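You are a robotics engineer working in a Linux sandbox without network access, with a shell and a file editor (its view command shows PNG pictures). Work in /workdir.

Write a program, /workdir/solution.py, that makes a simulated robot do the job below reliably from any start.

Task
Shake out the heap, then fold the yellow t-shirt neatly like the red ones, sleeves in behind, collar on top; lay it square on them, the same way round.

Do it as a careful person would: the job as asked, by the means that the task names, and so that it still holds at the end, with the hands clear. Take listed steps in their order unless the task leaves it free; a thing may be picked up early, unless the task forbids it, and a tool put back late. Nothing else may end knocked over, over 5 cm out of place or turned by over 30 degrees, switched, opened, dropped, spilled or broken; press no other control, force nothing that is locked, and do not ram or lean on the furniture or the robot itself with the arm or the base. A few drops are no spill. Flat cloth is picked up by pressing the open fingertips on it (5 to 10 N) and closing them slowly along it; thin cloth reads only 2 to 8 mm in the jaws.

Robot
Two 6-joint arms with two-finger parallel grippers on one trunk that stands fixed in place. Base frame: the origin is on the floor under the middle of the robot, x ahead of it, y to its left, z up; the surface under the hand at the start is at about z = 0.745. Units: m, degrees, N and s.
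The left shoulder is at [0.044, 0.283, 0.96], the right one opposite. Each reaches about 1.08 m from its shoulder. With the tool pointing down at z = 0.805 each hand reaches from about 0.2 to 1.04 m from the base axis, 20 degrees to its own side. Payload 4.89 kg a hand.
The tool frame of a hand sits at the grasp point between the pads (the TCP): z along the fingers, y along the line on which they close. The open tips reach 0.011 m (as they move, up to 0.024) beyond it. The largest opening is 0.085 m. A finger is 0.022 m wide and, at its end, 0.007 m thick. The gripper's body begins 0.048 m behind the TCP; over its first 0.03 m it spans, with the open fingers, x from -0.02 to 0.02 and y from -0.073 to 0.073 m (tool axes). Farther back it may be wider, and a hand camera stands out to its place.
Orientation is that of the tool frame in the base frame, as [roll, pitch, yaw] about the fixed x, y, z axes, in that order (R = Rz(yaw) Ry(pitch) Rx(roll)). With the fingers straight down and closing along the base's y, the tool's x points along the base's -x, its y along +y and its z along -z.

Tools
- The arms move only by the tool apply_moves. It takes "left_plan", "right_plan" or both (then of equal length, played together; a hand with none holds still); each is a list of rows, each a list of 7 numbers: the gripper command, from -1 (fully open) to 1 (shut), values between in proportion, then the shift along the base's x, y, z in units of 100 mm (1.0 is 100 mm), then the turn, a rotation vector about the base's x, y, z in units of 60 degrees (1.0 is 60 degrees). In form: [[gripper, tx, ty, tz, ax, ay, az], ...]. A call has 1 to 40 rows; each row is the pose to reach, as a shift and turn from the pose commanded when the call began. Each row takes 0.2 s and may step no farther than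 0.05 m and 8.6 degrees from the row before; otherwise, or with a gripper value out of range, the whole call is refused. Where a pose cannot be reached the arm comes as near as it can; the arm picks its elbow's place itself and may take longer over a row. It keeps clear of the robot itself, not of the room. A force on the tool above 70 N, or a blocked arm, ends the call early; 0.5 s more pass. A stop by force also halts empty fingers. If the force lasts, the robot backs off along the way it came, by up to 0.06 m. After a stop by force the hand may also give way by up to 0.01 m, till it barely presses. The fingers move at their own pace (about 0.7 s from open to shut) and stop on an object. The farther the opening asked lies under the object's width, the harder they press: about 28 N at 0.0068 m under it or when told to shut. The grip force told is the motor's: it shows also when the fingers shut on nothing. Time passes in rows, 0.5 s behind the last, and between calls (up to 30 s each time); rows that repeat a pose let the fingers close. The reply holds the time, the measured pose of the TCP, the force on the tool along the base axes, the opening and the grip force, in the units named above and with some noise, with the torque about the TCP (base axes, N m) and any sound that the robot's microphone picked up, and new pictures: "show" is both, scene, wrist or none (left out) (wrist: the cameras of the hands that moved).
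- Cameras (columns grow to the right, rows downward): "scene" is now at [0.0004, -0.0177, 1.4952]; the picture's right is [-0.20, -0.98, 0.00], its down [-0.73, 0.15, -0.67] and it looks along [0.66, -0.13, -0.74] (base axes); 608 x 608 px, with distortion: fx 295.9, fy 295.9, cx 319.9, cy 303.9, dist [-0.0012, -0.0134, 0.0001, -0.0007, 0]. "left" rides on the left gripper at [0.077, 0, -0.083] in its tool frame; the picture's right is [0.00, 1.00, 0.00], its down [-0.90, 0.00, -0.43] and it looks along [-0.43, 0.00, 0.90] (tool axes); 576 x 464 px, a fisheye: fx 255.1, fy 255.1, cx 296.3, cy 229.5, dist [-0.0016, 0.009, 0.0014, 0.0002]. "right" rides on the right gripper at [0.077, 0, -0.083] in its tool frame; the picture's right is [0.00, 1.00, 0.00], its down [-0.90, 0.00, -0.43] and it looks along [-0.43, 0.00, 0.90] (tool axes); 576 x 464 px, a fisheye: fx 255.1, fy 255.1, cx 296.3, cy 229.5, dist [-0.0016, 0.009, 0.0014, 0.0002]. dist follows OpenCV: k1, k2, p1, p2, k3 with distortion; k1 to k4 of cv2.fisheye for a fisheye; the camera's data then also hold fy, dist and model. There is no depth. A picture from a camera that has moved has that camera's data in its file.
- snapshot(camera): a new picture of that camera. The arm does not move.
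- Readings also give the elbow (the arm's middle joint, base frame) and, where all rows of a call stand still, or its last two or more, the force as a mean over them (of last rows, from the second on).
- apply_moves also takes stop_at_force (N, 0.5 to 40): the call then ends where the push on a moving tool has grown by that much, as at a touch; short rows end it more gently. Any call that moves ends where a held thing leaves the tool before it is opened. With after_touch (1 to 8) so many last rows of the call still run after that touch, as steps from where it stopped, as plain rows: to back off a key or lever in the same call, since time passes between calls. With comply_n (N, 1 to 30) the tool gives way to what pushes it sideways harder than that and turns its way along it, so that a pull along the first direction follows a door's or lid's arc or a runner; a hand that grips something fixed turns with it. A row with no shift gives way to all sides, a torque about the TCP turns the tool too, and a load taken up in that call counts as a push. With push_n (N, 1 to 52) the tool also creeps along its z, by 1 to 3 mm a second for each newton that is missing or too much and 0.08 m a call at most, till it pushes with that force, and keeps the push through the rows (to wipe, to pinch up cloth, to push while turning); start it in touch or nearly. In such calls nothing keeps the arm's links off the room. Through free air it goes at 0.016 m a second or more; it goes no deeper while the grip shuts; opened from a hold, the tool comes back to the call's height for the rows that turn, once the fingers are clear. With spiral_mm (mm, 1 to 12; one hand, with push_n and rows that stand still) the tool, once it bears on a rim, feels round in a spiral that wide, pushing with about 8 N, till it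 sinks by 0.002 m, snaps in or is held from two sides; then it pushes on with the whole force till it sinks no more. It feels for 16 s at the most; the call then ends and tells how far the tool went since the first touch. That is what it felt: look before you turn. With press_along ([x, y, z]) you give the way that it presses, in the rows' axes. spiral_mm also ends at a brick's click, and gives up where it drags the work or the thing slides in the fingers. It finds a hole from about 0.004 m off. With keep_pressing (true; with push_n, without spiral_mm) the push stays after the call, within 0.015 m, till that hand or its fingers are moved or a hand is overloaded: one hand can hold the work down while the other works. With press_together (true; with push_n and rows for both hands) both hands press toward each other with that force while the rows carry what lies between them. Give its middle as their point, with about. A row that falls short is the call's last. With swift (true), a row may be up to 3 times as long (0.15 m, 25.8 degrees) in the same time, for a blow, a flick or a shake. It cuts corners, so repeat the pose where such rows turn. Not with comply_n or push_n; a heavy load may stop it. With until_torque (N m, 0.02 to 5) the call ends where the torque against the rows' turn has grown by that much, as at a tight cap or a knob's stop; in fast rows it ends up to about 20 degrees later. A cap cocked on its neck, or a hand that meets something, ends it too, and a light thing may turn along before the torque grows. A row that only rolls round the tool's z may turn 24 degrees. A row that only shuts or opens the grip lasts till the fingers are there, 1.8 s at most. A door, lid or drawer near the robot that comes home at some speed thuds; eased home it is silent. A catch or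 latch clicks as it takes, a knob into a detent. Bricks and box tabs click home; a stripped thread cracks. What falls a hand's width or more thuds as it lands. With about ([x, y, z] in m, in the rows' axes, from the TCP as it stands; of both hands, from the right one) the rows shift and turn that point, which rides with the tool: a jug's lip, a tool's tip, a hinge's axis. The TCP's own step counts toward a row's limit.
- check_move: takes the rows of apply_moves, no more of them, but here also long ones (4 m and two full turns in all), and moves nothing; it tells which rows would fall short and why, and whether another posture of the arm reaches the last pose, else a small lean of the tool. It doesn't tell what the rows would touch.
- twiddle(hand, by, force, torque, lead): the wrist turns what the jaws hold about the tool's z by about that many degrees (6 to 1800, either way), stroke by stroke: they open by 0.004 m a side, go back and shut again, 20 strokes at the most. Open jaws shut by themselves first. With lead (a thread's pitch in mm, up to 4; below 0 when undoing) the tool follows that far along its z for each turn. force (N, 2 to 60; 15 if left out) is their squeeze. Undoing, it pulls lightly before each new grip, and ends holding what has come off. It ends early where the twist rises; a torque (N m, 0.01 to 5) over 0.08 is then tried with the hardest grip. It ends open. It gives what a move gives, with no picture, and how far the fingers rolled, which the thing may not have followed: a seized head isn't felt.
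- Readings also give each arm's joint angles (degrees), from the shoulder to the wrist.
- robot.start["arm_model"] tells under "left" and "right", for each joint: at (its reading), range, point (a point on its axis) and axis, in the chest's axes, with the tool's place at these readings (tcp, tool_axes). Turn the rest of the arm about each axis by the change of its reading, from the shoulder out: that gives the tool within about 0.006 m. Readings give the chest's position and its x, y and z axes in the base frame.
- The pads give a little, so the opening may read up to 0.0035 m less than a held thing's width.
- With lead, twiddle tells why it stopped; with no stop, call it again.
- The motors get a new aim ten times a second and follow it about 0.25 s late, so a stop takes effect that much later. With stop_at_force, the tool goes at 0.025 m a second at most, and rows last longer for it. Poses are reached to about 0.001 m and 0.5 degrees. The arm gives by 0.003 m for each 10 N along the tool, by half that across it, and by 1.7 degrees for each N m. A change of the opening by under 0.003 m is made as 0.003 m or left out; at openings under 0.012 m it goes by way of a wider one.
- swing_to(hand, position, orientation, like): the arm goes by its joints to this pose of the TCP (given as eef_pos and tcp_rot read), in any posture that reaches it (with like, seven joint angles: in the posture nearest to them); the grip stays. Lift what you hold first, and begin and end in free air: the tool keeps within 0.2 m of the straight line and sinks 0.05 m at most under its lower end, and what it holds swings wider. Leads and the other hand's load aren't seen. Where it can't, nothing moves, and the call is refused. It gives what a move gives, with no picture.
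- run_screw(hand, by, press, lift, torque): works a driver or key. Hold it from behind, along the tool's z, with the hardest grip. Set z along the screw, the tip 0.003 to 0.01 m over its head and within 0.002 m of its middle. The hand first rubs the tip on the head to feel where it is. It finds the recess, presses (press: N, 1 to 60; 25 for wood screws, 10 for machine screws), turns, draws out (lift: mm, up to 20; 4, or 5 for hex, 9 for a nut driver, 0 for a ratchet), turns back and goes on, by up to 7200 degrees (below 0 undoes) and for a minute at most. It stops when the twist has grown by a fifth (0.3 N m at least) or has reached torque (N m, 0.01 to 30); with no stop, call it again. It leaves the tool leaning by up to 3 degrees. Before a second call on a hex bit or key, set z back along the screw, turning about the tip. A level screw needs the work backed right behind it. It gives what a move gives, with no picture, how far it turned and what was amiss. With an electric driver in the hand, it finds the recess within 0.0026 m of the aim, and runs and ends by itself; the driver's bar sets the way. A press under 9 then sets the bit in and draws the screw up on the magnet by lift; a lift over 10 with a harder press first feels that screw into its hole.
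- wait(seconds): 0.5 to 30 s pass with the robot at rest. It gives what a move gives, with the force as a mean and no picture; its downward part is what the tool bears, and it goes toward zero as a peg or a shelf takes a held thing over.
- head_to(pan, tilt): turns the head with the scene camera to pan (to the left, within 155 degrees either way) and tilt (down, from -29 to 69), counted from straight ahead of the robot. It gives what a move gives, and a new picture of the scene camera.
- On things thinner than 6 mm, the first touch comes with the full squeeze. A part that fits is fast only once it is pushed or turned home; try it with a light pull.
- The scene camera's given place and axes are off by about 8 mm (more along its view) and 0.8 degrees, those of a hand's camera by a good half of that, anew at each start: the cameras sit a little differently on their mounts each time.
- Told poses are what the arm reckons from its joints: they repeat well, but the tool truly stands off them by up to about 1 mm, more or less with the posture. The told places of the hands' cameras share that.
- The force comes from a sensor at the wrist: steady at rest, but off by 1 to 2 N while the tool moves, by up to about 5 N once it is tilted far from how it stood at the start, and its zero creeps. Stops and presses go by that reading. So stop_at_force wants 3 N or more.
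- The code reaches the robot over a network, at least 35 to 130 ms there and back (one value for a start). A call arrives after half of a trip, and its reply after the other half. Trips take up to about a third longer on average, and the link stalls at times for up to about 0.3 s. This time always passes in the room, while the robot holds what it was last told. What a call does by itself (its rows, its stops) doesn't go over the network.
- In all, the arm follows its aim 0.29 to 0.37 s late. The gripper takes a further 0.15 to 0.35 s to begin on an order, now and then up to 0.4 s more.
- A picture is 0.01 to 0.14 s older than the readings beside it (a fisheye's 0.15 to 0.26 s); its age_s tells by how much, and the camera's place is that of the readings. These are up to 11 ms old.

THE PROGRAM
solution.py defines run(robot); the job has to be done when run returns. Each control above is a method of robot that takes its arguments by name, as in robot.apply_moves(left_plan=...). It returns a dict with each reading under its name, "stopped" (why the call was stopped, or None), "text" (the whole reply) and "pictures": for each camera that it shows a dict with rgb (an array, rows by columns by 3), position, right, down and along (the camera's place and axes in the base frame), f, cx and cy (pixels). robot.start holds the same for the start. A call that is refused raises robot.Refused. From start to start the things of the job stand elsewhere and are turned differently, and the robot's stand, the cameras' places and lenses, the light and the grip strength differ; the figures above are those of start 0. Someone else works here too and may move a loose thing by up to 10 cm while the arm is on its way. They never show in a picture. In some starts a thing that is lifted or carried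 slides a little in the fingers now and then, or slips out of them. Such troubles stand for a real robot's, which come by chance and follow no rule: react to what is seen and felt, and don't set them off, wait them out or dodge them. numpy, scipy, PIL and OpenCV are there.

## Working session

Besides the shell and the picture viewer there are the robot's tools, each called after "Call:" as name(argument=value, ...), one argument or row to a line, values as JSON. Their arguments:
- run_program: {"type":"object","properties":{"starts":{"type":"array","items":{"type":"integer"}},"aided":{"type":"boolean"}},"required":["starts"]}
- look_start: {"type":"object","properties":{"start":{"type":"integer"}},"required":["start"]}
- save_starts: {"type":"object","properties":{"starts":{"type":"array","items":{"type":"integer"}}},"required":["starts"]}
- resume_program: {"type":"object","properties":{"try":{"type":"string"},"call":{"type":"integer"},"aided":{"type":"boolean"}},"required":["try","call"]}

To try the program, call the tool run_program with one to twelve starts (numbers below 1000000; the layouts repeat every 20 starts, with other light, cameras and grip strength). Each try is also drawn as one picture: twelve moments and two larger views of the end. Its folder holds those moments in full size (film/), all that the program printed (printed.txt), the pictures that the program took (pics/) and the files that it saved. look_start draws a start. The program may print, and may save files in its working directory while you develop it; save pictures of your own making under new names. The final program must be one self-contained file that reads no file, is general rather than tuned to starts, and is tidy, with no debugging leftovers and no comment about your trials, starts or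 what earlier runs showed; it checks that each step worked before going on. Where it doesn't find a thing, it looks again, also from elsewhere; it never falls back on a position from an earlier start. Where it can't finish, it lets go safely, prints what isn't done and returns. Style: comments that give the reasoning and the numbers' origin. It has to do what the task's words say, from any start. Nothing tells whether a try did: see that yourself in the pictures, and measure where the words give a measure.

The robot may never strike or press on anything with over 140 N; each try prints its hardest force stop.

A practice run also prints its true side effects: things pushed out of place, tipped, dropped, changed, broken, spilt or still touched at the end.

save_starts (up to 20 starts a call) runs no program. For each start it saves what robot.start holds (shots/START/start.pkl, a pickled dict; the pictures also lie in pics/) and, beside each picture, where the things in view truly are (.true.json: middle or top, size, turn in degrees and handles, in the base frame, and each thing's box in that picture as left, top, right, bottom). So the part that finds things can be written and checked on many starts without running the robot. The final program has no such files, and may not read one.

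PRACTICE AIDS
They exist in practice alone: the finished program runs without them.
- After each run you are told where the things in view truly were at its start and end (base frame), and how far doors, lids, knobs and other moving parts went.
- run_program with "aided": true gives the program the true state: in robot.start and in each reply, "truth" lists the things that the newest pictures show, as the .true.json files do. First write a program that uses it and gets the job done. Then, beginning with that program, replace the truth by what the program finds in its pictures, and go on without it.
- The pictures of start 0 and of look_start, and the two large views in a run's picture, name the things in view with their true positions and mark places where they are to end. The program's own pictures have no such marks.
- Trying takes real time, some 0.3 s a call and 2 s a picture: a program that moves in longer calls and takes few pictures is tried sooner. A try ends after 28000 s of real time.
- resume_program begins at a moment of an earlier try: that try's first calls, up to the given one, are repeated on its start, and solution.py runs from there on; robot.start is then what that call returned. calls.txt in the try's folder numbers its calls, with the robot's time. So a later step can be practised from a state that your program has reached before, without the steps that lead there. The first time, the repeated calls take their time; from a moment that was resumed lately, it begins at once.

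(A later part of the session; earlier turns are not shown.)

```bash
cd /workdir && ls && wc -l src/*.py && cat build.sh && cat src/base.py src/dbg.py src/var.py
```

```text
build.sh
dry.py
e.py
geo.py
layouts.pkl
lib.py
mont.py
old
pics
runs
shots
solution.py
src
start0
t1.py
t2.py
t3.py
v
   17 src/base.py
   35 src/dbg.py
   21 src/exp.py
   71 src/find.py
  339 src/job.py
   85 src/kin.py
   92 src/move.py
  119 src/see.py
    5 src/var.py
  784 total
cd /workdir; cat src/base.py src/dbg.py src/var.py src/see.py src/find.py src/kin.py src/move.py src/job.py > solution.py; cp solution.py lib.py; python3 -c "import lib"
import time
import numpy as np
import cv2
from scipy import ndimage as ndi
from scipy.spatial.transform import Rotation as Rot

HANDS = ("left", "right")
Z = np.array([0.0, 0.0, 1.0])
SHUT = 0.0
def other(h):
    return "left" if h == "right" else "right"
def unit(v):
    v = np.asarray(v, float); return v / (np.linalg.norm(v) + 1e-12)
def dist(a, b):
    return float(np.linalg.norm(np.asarray(a, float) - b))
class Setback(Exception):
    pass
import os, re
T0 = time.time()
START = int(re.findall(r"start(\d+)", os.getcwd())[-1]) if "start" in os.getcwd() else -1
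LOG = open("log.txt", "w") if START >= 0 else None
NPIC = [0]
def note(*a):
    print(*[np.round(x, 3).tolist() if isinstance(x, (np.ndarray, float)) else x for x in a], file=LOG, flush=True)
def dbg_move(s, rows, short):
    L = s.last; s.calls = getattr(s, "calls", 0) + 1
    note("   mv t=%.1f r=%.0f" % (L["clock"], time.time() - T0), len(next(iter(rows.values()))), *[(h[0], L[h + "_eef_pos"], np.round(s.lean(h)).astype(int).tolist(), L[h + "_wrist_force"], L[h + "_gripper_width"]) for h in rows], L["stopped"] or "", "SHORT" if short else "")
    if short and not L["stopped"]: note(L["text"])
def dbg_terms(s, keys):
    out = {}
    for n, key in enumerate(keys):
        b = {}
        for h, g in key.items():
            R = tool(g.across, g.lean); b[h] = posture(h, g.p, R, s.table)[1]
            for k, v in posture(h, g.p, R, s.table, True).items():
                if v[0] > out.get(h[0] + k, (0.3,))[0]: out[h[0] + k] = (round(float(v[0]), 1), n)
        if len(b) == 2:
            c = crowding(*b.values())[0, 0]
            if c > out.get("crowd", (0.3,))[0]: out["crowd"] = (round(float(c), 1), n)
    return out
def dbg_plan(s, keys, worst):
    if worst > 0.6: note("   strain", float(worst), len(keys), dbg_terms(s, keys))
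def dbg_view(name, w, mask=None, pts=(), lines=()):
    im = w.rgb[..., ::-1].copy()
    if mask is not None: cv2.drawContours(im, cv2.findContours(mask.astype(np.uint8), cv2.RETR_LIST, 1)[0], -1, (255, 0, 255), 1)
    for p in pts: cv2.circle(im, tuple(w.pixel(p).round().astype(int).tolist()), 3, (0, 0, 255), 1)
    for l in lines: cv2.polylines(im, [w.pixel(np.array(l)).round().astype(np.int32)], True, (255, 0, 0), 1)
    NPIC[0] += 1
    if LOG: cv2.imwrite("d%02d_%s.png" % (NPIC[0], name), im)
def dbg_truth(s, tag):
    for t in s.last.get("truth") or []:
        if "yellow" in t["name"]: note("TRUTH", tag, "open", t["lies_open"], "top", t["top_z"], t["own_corners"], t["neck"], "box", t["corners"])
DEF = dict(pics=1, sleeve_y=0.38, open=0.035, half=0.103, halfs=0.005, sweep=0.04, open2=0.035, over=0.003, pull=None, open3=0.04, far=0.01, back=0.028, aside=0.0, open4=0.05, dragy=0.0)
VARS = {
}
def V(k):
    return VARS.get(START, {}).get(k, DEF[k])
```

```bash
cd /workdir && cat src/see.py src/find.py
```

```text
TOP = 0.745
PILE_TOP = TOP + 0.041
def project(cam, P):
    d = np.asarray(P, float) - cam["position"]
    x, y, z = d @ cam["right"], d @ cam["down"], d @ cam["along"]
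    k = cam["dist"]
    if cam["model"] == "fisheye":
        r = np.hypot(x, y) + 1e-12; t = np.arctan2(r, z)
        g = t * (1 + k[0] * t**2 + k[1] * t**4 + k[2] * t**6 + k[3] * t**8) / r
        u, v, ok = x * g, y * g, t < 1.08
    else:
        a, b = x / np.maximum(z, 1e-3), y / np.maximum(z, 1e-3); r2 = a * a + b * b
        g = 1 + k[0] * r2 + k[1] * r2**2 + k[4] * r2**3
        u = a * g + 2 * k[2] * a * b + k[3] * (r2 + 2 * a * a)
        v = b * g + k[2] * (r2 + 2 * b * b) + 2 * k[3] * a * b
        ok = (z > 0.02) & (r2 < 2.8)
    u, v = cam["f"] * u + cam["cx"], cam["fy"] * v + cam["cy"]
    H, W = cam["rgb"].shape[:2]
    return u, v, ok & (u > 1) & (u < W - 2) & (v > 1) & (v < H - 2)

def side(d):
    return np.array([-d[1], d[0]])
def heading(a):
    return np.array([np.cos(a), np.sin(a)])
def angle(a, b):
    return np.arctan2(side(a) @ b, a @ b)
def turned(d, a):
    return d * np.cos(a) + side(d) * np.sin(a)
def at(p, z):
    return np.array([p[0], p[1], z])
def disc(r):
    return cv2.getStructuringElement(cv2.MORPH_ELLIPSE, (2 * int(r) + 1,) * 2)
def opened(m, r):
    return cv2.morphologyEx(m.astype(np.uint8), cv2.MORPH_OPEN, disc(r)) > 0
def closed(m, r):
    return cv2.morphologyEx(m.astype(np.uint8), cv2.MORPH_CLOSE, disc(r)) > 0
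def grown(m, r):
    return cv2.dilate(m.astype(np.uint8), disc(r)) > 0
def largest(m):
    n, lab, st, _ = cv2.connectedComponentsWithStats(m.astype(np.uint8))
    return ndi.binary_fill_holes(lab == 1 + np.argmax(st[1:, 4])) if n > 1 else np.zeros(m.shape, bool)

class View:
    """A picture redrawn on a plane, true to scale."""
    def __init__(s, cam, centre, half, res=0.002, z=TOP, up=(1.0, 0.0)):
        s.cam, s.centre, s.res, s.z = cam, np.asarray(centre, float)[:2], res, z
        s.n = int(round(half / res)); s.up = unit(up); s.left = side(s.up)
        c, r = np.meshgrid(np.arange(2 * s.n + 1), np.arange(2 * s.n + 1))
        s.xy = s.world(np.dstack([c, r]))
        u, v, s.seen = project(cam, np.dstack([s.xy, np.full(c.shape, z)]))
        s.rgb = cv2.remap(cam["rgb"], np.where(s.seen, u, -9).astype(np.float32), v.astype(np.float32), cv2.INTER_LINEAR)
        f = np.log(cv2.GaussianBlur(s.rgb.astype(np.float32), (0, 0), 0.8) + 4)
        a, b = f[..., 0] - f[..., 1], f[..., 2] - f[..., 1]
        s.light, s.a, s.b = f[..., 1], a, b
        lit = s.seen & (f.max(-1) > np.log(30))
        s.yellow = lit & ((b < -0.68) | (-b - 1.8 * a > 0.27) & (b < -0.42)) & (a > -0.12) & (a < 0.45)
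        s.red = lit & (a + 0.5 * b > 0.14) & (a > 0.24)
        s.green = lit & (a < -0.15) & (b < -0.1)
        s.blue = lit & (b - a > 0.25) & (b > 0.08)
        s.wood = lit & (b < -0.19) & (a > 0) & ~s.yellow & ~s.red
    def world(s, px):
        px = np.asarray(px, float)
        return s.centre + s.res * ((s.n - px[..., 1:2]) * s.up + (s.n - px[..., 0:1]) * s.left)
    def pixel(s, p):
        d = (np.asarray(p, float)[..., :2] - s.centre) / s.res
        return np.stack([s.n - d @ s.left, s.n - d @ s.up], -1)
    def value(s, img, p):
        px = s.pixel(p)
        return ndi.map_coordinates(img.astype(np.float32), [px[..., 1], px[..., 0]], order=1)
    def outline(s, m):
        cs = cv2.findContours(m.astype(np.uint8), cv2.RETR_EXTERNAL, cv2.CHAIN_APPROX_NONE)[0]
        return s.world(max(cs, key=cv2.contourArea)[:, 0])
    def area(s, m):
        return m.sum() * s.res**2
    def shirt(s):
        y = opened(s.yellow, max(1, 0.002 / s.res))
        return largest(y | (closed(y | s.blue, 0.004 / s.res) & ndi.binary_fill_holes(closed(y, 0.03 / s.res))))

class Table:
    def __init__(s, corner, angle):
        s.o, s.angle = np.asarray(corner, float), angle
        s.u = heading(angle); s.v = -side(s.u)
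    def at(s, u, v):
        return s.o + u * s.u + v * s.v
    def uv(s, p):
        d = np.asarray(p)[..., :2] - s.o
        return np.stack([d @ s.u, d @ s.v], -1)

def find_table(cams, heap):
    views = [View(c, heap + [0, -0.15], 0.85, 0.004, TOP) for c in cams]
    maps = []
    for w in views:
        near = w.wood & (np.linalg.norm(w.xy - heap, axis=-1) < 0.3)
        if near.sum() < 500: continue
        level = np.percentile(w.light[near], 70)
        top = np.clip(1 + (w.light - level) / 0.9, 0, 1.2) * np.clip(w.b / np.median(w.b[near]), 0, 1) * w.wood
        maps.append((w, top))
    best = (-1, None)
    def score(angles, us, vs):
        best = (-1, None)
        run = np.arange(0.03, 0.7, 0.01)
        for ang in angles:
            T = Table(heap, ang); U, V = np.arange(-0.72, 0.72, 0.004), np.arange(-0.44, 0.72, 0.004)
            P = heap + U[:, None, None] * T.u + V[None, :, None] * T.v
            front = left = 0
            for w, top in maps:
                g = w.value(top, P); ok = w.value(w.seen & ~grown(w.yellow | w.green | w.red, 3), P) > 0.5
                front = front + np.clip(np.roll(g, -2, 0) - np.roll(g, 2, 0), 0, 0.4) * ok * (np.roll(g, -8, 0) > 0.45)
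                left = left + np.clip(np.roll(g, -2, 1) - np.roll(g, 2, 1), 0, 0.4) * ok * (np.roll(g, -4, 1) > 0.45)
            F, L = np.cumsum(ndi.gaussian_filter1d(front, 1, axis=0), 1), np.cumsum(ndi.gaussian_filter1d(left, 1, axis=1), 0)
            n = 170
            S = (F[:-n, n:] - F[:-n, :-n]) + (L[n:, :-n] - L[:-n, :-n])
            S[U[:-n] > -0.1] = 0; S[:, V[:-n] > 0] = 0
            i, j = np.unravel_index(np.argmax(S), S.shape)
            if S[i, j] > best[0]: best = (S[i, j], Table(T.at(U[i], V[j]), ang))
        return best
    _, T = score(np.radians(np.arange(-60, 61, 3.0)), 0, 0)
    q, T = score(T.angle + np.radians(np.arange(-2, 2.1, 0.5)), 0, 0)
    return T, q
def find_tip(w, m):
    """the part of the outline that stands out farthest from the bulk"""
    depth = ndi.distance_transform_edt(m)
    core = opened(m, 0.62 * depth.max())
    out, (r, c) = ndi.distance_transform_edt(~core, return_indices=True)
    out = out * m
    n, lab = cv2.connectedComponents((out > 0.45 * out.max()).astype(np.uint8))
    part = lab == 1 + np.argmax([(out[lab == k] ** 2).sum() for k in range(1, n)])
    d = unit((w.xy[part] - w.xy[r[part], c[part]]).mean(0))
    return end_of(w.xy[part], d), d

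def end_of(P, d, depth=0.025):
    a = P @ d; near = P[a > a.max() - depth]
    return d * a.max() + side(d) * (near @ side(d)).mean()

def fit_line(P):
    keep = np.ones(len(P), bool)
    for tol in (0.012, 0.006, 0.004):
        c = P[keep].mean(0); d = np.linalg.svd(P[keep] - c, full_matrices=False)[2][0]
        e = np.abs((P - c) @ side(d)); keep = e < max(tol, np.median(e))
    return c, d

def meet(a, b):
    return a[0] + a[1] * ((b[0] - a[0]) @ side(b[1])) / (a[1] @ side(b[1]))

def find_hem(w, m):
    """two square corners with a straight edge of the hem's width between: (corner, corner, inward) or None"""
    P = w.outline(opened(m, 0.004 / w.res))
    poly = cv2.approxPolyDP(P.astype(np.float32), 0.016, True)[:, 0].astype(float)
    best, found = 0.0, None
    for i in range(len(poly)):
        for j in range(i):
            a, b = poly[i], poly[j]; L = dist(a, b)
            if not 0.29 < L < 0.39: continue
            d = (b - a) / L; n = side(d)
            if w.value(m, np.array([(a + b) / 2 + 0.05 * n]))[0] < 0.5: n = -n
            g = lambda xs, ys: w.value(m, a + xs[:, None, None] * d + ys[None, :, None] * n).mean()
            across, deep = np.linspace(0.02, L - 0.02, 20), np.linspace(0.02, 0.18, 12)
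            q = min(g(across, deep), 1 - g(across, np.array([-0.022, -0.035])), 1 - g(np.array([-0.03]), deep), 1 - g(np.array([L + 0.03]), deep),
                    g(across[:2], deep), g(across[-2:], deep))
            if q > max(best, 0.9):
                x, y = (P - a) @ d, (P - a) @ n
                hem = fit_line(P[(x > 0.03) & (x < L - 0.03) & (abs(y) < 0.03)])
                sides = [P[(abs(x - e) < 0.04) & (y > 0.02) & (y < 0.15)] for e in (0, L)]
                if min(map(len, sides)) < 10: continue
                best, found = q, (meet(hem, fit_line(sides[0])), meet(hem, fit_line(sides[1])), side(hem[1]) * np.sign(side(hem[1]) @ n))
    return found

class Frame:
    """origin, `up` toward the collar, and `left` of it"""
    def __init__(s, o, up):
        s.o, s.up = np.asarray(o, float), unit(up); s.left = side(s.up)
    def at(s, x, y):
        return s.o + x * s.left + y * s.up
    def xy(s, P):
        return np.stack([(P - s.o) @ s.left, (P - s.o) @ s.up], -1)

def find_pile(w):
    m = largest(opened(w.red | (w.blue & grown(w.red, 0.01 / w.res)), 0.004 / w.res))
    if not 0.035 < w.area(m) < 0.075: return None
    spot = w.blue & m
    if w.area(spot) < 0.001: return None
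    P = w.outline(m); rough = unit(w.xy[m].mean(0) - w.xy[spot].mean(0))
    best = None
    for a in np.radians(np.arange(-30, 30.1, 0.5)) + np.arctan2(rough[1], rough[0]):
        q = Frame([0, 0], heading(a)).xy(P); lo, hi = np.percentile(q, 3, axis=0), np.percentile(q, 97, axis=0)
        e = np.minimum(np.minimum(abs(q - lo), abs(q - hi)).min(1), 0.012).mean()
        if best is None or e < best[0]: best = (e, a, lo, hi)
    _, a, lo, hi = best
    F = Frame([0, 0], heading(a)); F = Frame(F.at(*(lo + hi) / 2), F.up); F.size = hi - lo
    return F
```

```bash
cd /workdir && cat src/kin.py src/move.py
```

```text
UPPER, FORE, SIDE, WRIST, HAND, TIP = 0.425, 0.392, 0.134, 0.100, 0.242, 0.0235
BASE = {"left": np.array([0.06, 0.42, 0.96]), "right": np.array([0.06, -0.42, 0.96])}
RADII = np.array([0.06] * 7 + [0.05] * 8 + [0.05, 0.045, 0.045, 0.04] + [0.025, 0.03, 0.03, 0.015])
UPPER_ARM, WRIST_ON, FINGERS = slice(0, 5), slice(14, None), slice(-3, None)

def tool(across, lean=(0.0, 0.0)):
    """Fingers down, closing along `across`, then leaned: lean (degrees, horizontal) is the way the fingers point."""
    y = at(unit(across), 0); lean = np.asarray(lean, float)
    upright = Rot.from_matrix(np.column_stack([np.cross(y, -Z), y, -Z]))
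    return Rot.from_rotvec(np.stack([lean[..., 1], -lean[..., 0], 0 * lean[..., 0]], -1), degrees=True) * upright

def ramp(x, easy, limit):
    return np.maximum(0, (x - easy) / (limit - easy)) ** 2

def clear_of(*outside):
    """distance from a block, given the distances beyond its faces"""
    d = np.stack(outside)
    return np.linalg.norm(np.maximum(d, 0), axis=0) + np.minimum(d.max(0), 0)

def posture(h, tip, R, table, terms=False):
    """strain, and balls that cover the arm, for tool orientations R with the fingertips at tip"""
    s = 1.0 if h == "right" else -1.0
    M = R.as_matrix().reshape(-1, 3, 3); x, y, z = M[..., 0], M[..., 1], M[..., 2]
    dot = lambda a, b: (a * b).sum(-1)
    p = tip - TIP * z; p5 = p - HAND * z
    d = p5 - BASE[h]; r = np.hypot(d[:, 0], d[:, 1])
    a = np.arctan2(d[:, 1], d[:, 0]) - s * np.arcsin(np.minimum(SIDE / r, 1))
    f = np.stack([np.cos(a), np.sin(a), 0 * a], -1); n = np.cross(Z, f)
    w = np.cross(z, n); sw = np.linalg.norm(w, axis=-1); w /= sw[:, None] + 1e-9
    p4 = p5 - WRIST * w
    u, v = dot(p4 - BASE[h], f), p4[:, 2] - BASE[h][2]; span = np.hypot(u, v)
    el = np.arccos(np.clip((span**2 - UPPER**2 - FORE**2) / (2 * UPPER * FORE), -1, 1))
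    sh = np.arctan2(u, v) - np.arctan2(FORE * np.sin(el), UPPER + FORE * np.cos(el))
    roll = np.degrees(np.arctan2(-dot(y, w), -dot(x, w)))
    elbow = BASE[h] + UPPER * (np.sin(sh)[:, None] * f + np.cos(sh)[:, None] * Z)
    p3 = p4 - s * SIDE * n
    line = lambda a, b, k: [a + (b - a) * t for t in np.linspace(0, 1, k)]
    balls = np.stack(line(BASE[h] + s * SIDE * n, elbow + s * SIDE * n, 6) + line(elbow, p3, 7) + line(p3, p4 + 0.02 * s * n, 3)[1:]
                     + line(p5 - 0.02 * z, p - 0.08 * z, 4) + [p + 0.077 * x - 0.083 * z, p - 0.05 * z + 0.04 * y, p - 0.05 * z - 0.04 * y, p], 1)
    U, V = np.moveaxis(table.uv(balls), -1, 0); X, H = balls[..., 0], balls[..., 2]
    gap = lambda d, part=slice(None): (d - RADII)[:, part].min(-1)
    own = np.linalg.norm(balls[:, WRIST_ON, None] - balls[:, None, UPPER_ARM], axis=-1).min((1, 2))
    T = dict(span=ramp(span, 0.775, 0.812), fold=ramp(span, 0.25, 0.17), axis=ramp(r, 0.23, 0.16), wrist=ramp(sw, 0.55, 0.25), roll=ramp(abs(roll), 130, 168),
             back=ramp(u, 0.08, 0.0), own=ramp(own, 0.19, 0.145),
             shelf=ramp(gap(clear_of(0.46 - U, V + 0.01, 1.04 - H)), 0.05, 0.01), rack=ramp(gap(clear_of(U, 0.91 - V, H - 1.32)), 0.05, 0.01),
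             wall=ramp(gap(0.8 - U), 0.08, 0.02), top=ramp(gap(H - np.minimum(tip[2], PILE_TOP), slice(0, -3)), 0.025, 0.003),
             plate=ramp(gap(clear_of(X - 0.135, H - 0.81), WRIST_ON), 0.05, 0.018),
             head=ramp(gap(clear_of(X - 0.0, abs(balls[..., 1]) - 0.03), WRIST_ON), 0.08, 0.04))
    if terms: return T
    return sum(T.values()), balls, roll

def crowding(a, b):
    gap = np.linalg.norm(a[:, None, 3:, None] - b[None, :, None, 3:], axis=-1) - RADII[3:, None] - RADII[3:]
    return ramp(gap.min((2, 3)), 0.06, 0.02)

class Goal:
    """Where the fingertips should be, how they close, and how the tool may lean."""
    def __init__(s, p, across, width=None, lean=(0, 0), level=False, give=50):
        s.p, s.across, s.width, s.lean, s.level, s.give = np.asarray(p, float), unit(across), width, np.asarray(lean, float), level, give
    def choices(s):
        if s.level:
            leans = np.arange(-40, 41, 5.0)[:, None] * side(s.across)
        else:
            rings = [(0, 1), (8, 8), (16, 8), (25, 12), (35, 12), (47, 16), (60, 16)]
            leans = np.array([s.lean] + [r * heading(2 * np.pi * (k / n)) for r, n in rings for k in range(n)])
        return leans, (np.linalg.norm(leans - s.lean, axis=1) / s.give) ** 2

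def solve(goals, table, still, last):
    """Best leans for simultaneous goals {hand: Goal}; `still` holds the balls of an arm that stays."""
    opt = {}
    for h, g in goals.items():
        leans, soft = g.choices()
        c, balls, _ = posture(h, g.p, tool(g.across, leans), table)
        soft = 0.4 * soft + (0.2 * (np.linalg.norm(leans - last[h], axis=1) / 50) ** 2 if h in last else 0)
        for b in still:
            c = c + crowding(balls, b)[:, 0]
        keep = np.argsort(c + soft)[:22]
        opt[h] = (leans[keep], c[keep], soft[keep], balls[keep])
    if len(opt) == 1:
        (h, (leans, c, soft, _)), = opt.items()
        return {h: leans[0]}, c[0], soft[0]
    (la, ca, sa, ba), (lb, cb, sb, bb) = opt["left"], opt["right"]
    hard = ca[:, None] + cb + crowding(ba, bb); soft = sa[:, None] + sb
    i, j = np.unravel_index(np.argmin(hard + soft), hard.shape)
    return {"left": la[i], "right": lb[j]}, hard[i, j], soft[i, j]
class Arms:
    def __init__(s, robot):
        s.robot, s.last, s.table = robot, robot.start, None
        s.aim = {h: s.measured(h) for h in HANDS}
        s.width = {h: (SHUT if s.last[h + "_gripper_force"] > 1 else s.last[h + "_gripper_width"]) for h in HANDS}
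        s.holding = {h: s.width[h] == SHUT for h in HANDS}
    def measured(s, h):
        return np.array(s.last[h + "_eef_pos"]), Rot.from_euler("xyz", s.last[h + "_tcp_rot"], degrees=True)
    def pos(s, h):
        return s.aim[h][0] + TIP * s.aim[h][1].apply(Z)
    def lean(s, h):
        z = s.aim[h][1].apply(Z)
        return unit(z[:2]) * np.degrees(np.arccos(np.clip(-z[2], -1, 1)))
    def across(s, h):
        l = s.lean(h)
        return unit((Rot.from_rotvec([-l[1], l[0], 0], degrees=True) * s.aim[h][1]).apply([0, 1, 0])[:2])
    def now(s, h):
        return Goal(s.pos(h), s.across(h), s.width[h], s.lean(h))
    def force(s, h):
        return np.array(s.last[h + "_wrist_force"])
    def snap(s, camera):
        return s.robot.snapshot(camera=camera)["pictures"][camera]
    def send(s, rows, **options):
        """rows: {hand: [(TCP, Rotation, opening)]}"""
        n = len(next(iter(rows.values())))
        for i in range(0, n, 40):
            plans = {h + "_plan": [[float(np.clip(1 - 2 * w / 0.085, -1, 1)), *((p - s.aim[h][0]) * 10).tolist(),
                                    *((R * s.aim[h][1].inv()).as_rotvec(degrees=True) / 60).tolist()] for p, R, w in rows[h][i:i + 40]] for h in rows}
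            s.last = s.robot.apply_moves(**plans, **options)
            short = False
            for h in rows:
                p, R, s.width[h] = rows[h][i:i + 40][-1]
                q, Q = s.measured(h)
                off = dist(p, q) > 0.015 or (Q * R.inv()).magnitude() > 0.1
                s.aim[h] = (q, Q) if s.last["stopped"] or off else (p, R)
                short |= off
            dbg_move(s, rows, short)
            for h in HANDS:
                if s.holding[h] and s.last[h + "_gripper_width"] < 0.0008:
                    s.holding[h] = False
                    raise Setback(f"the cloth slipped out of the {h} hand")
            if s.last["stopped"] and "as much as was asked" in s.last["stopped"]:
                return s.last
            if s.last["stopped"] or short:
                raise Setback(s.last["stopped"] or "an arm fell short of its pose")
        return s.last
    def run(s, keys, step=0.045, **options):
        """keys: [{hand: Goal}], taken as they are, with straight lines between them"""
        hands = list(keys[0]); rows = {h: [] for h in hands}
        now = {h: s.now(h) for h in hands}; width = dict(s.width)
        for key in keys:
            turn = {h: angle(now[h].across, key[h].across) for h in hands}
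            swing = {h: abs(np.degrees(turn[h])) + dist(key[h].lean, now[h].lean) for h in hands}
            n = int(np.ceil(max(max(1, dist(key[h].p, now[h].p) / step, swing[h] / 8.0) for h in hands) - 1e-6))
            for h in hands:
                a, b = now[h], key[h]
                if b.width is not None: width[h] = b.width
                for t in np.arange(1, n + 1) / n:
                    R = tool(turned(a.across, t * turn[h]), a.lean + t * (b.lean - a.lean))
                    rows[h].append((a.p + t * (b.p - a.p) - TIP * R.apply(Z), R, width[h]))
            now = key
        return s.send(rows, **options)
    def turn(s, h, a, b):
        """the yaw from a to b that keeps the last joint inside its range"""
        roll = [posture(h, g.p, tool(g.across, g.lean), s.table)[2][0] for g in (a, b)]
        yaw = angle(a.across, b.across)
        return yaw + 2 * np.pi * np.round((np.radians(roll[1] - roll[0]) - yaw) / (2 * np.pi))
    def plan(s, steps, trial=False):
        """steps: [{hand: Goal}] -> keys, worst strain, mean cost"""
        hands = list(steps[0])
        still = [posture(h, s.pos(h), s.aim[h][1], s.table)[1] for h in HANDS if h not in hands and not trial]
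        keys, strains, costs = [], [], []
        before = None if trial else {h: s.now(h) for h in hands}
        for goals in steps:
            parts = []
            if not trial:
                turn = {h: s.turn(h, before[h], goals[h]) for h in hands}
                n = int(max(max(dist(goals[h].p, before[h].p) / 0.12, abs(turn[h]) / 0.9) for h in hands)) + 1
                end = solve(goals, s.table, still, {})[0] if n > 1 else None
                parts = [{h: Goal(a.p + t * (goals[h].p - a.p), turned(a.across, t * turn[h]), goals[h].width, a.lean + t * (end[h] - a.lean))
                          for h, a in before.items()} for t in np.arange(1, n) / n]
            for part in parts + [goals]:
                leans, hard, soft = solve(part, s.table, still, {h: g.lean for h, g in (before or {}).items()})
                before = {h: Goal(g.p, g.across, g.width, leans[h]) for h, g in part.items()}
                keys.append(before); strains.append(hard); costs.append(hard + soft)
        return keys, max(strains), np.mean(costs)
    def go(s, steps, **options):
        keys, worst, _ = s.plan(steps)
        dbg_plan(s, keys, worst)
        return s.run(keys, **options)
    def shift(s, moves, width=None, **options):
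        return s.run([{h: Goal(s.pos(h) + d, s.across(h), width, s.lean(h)) for h, d in moves.items()}], **options)
```

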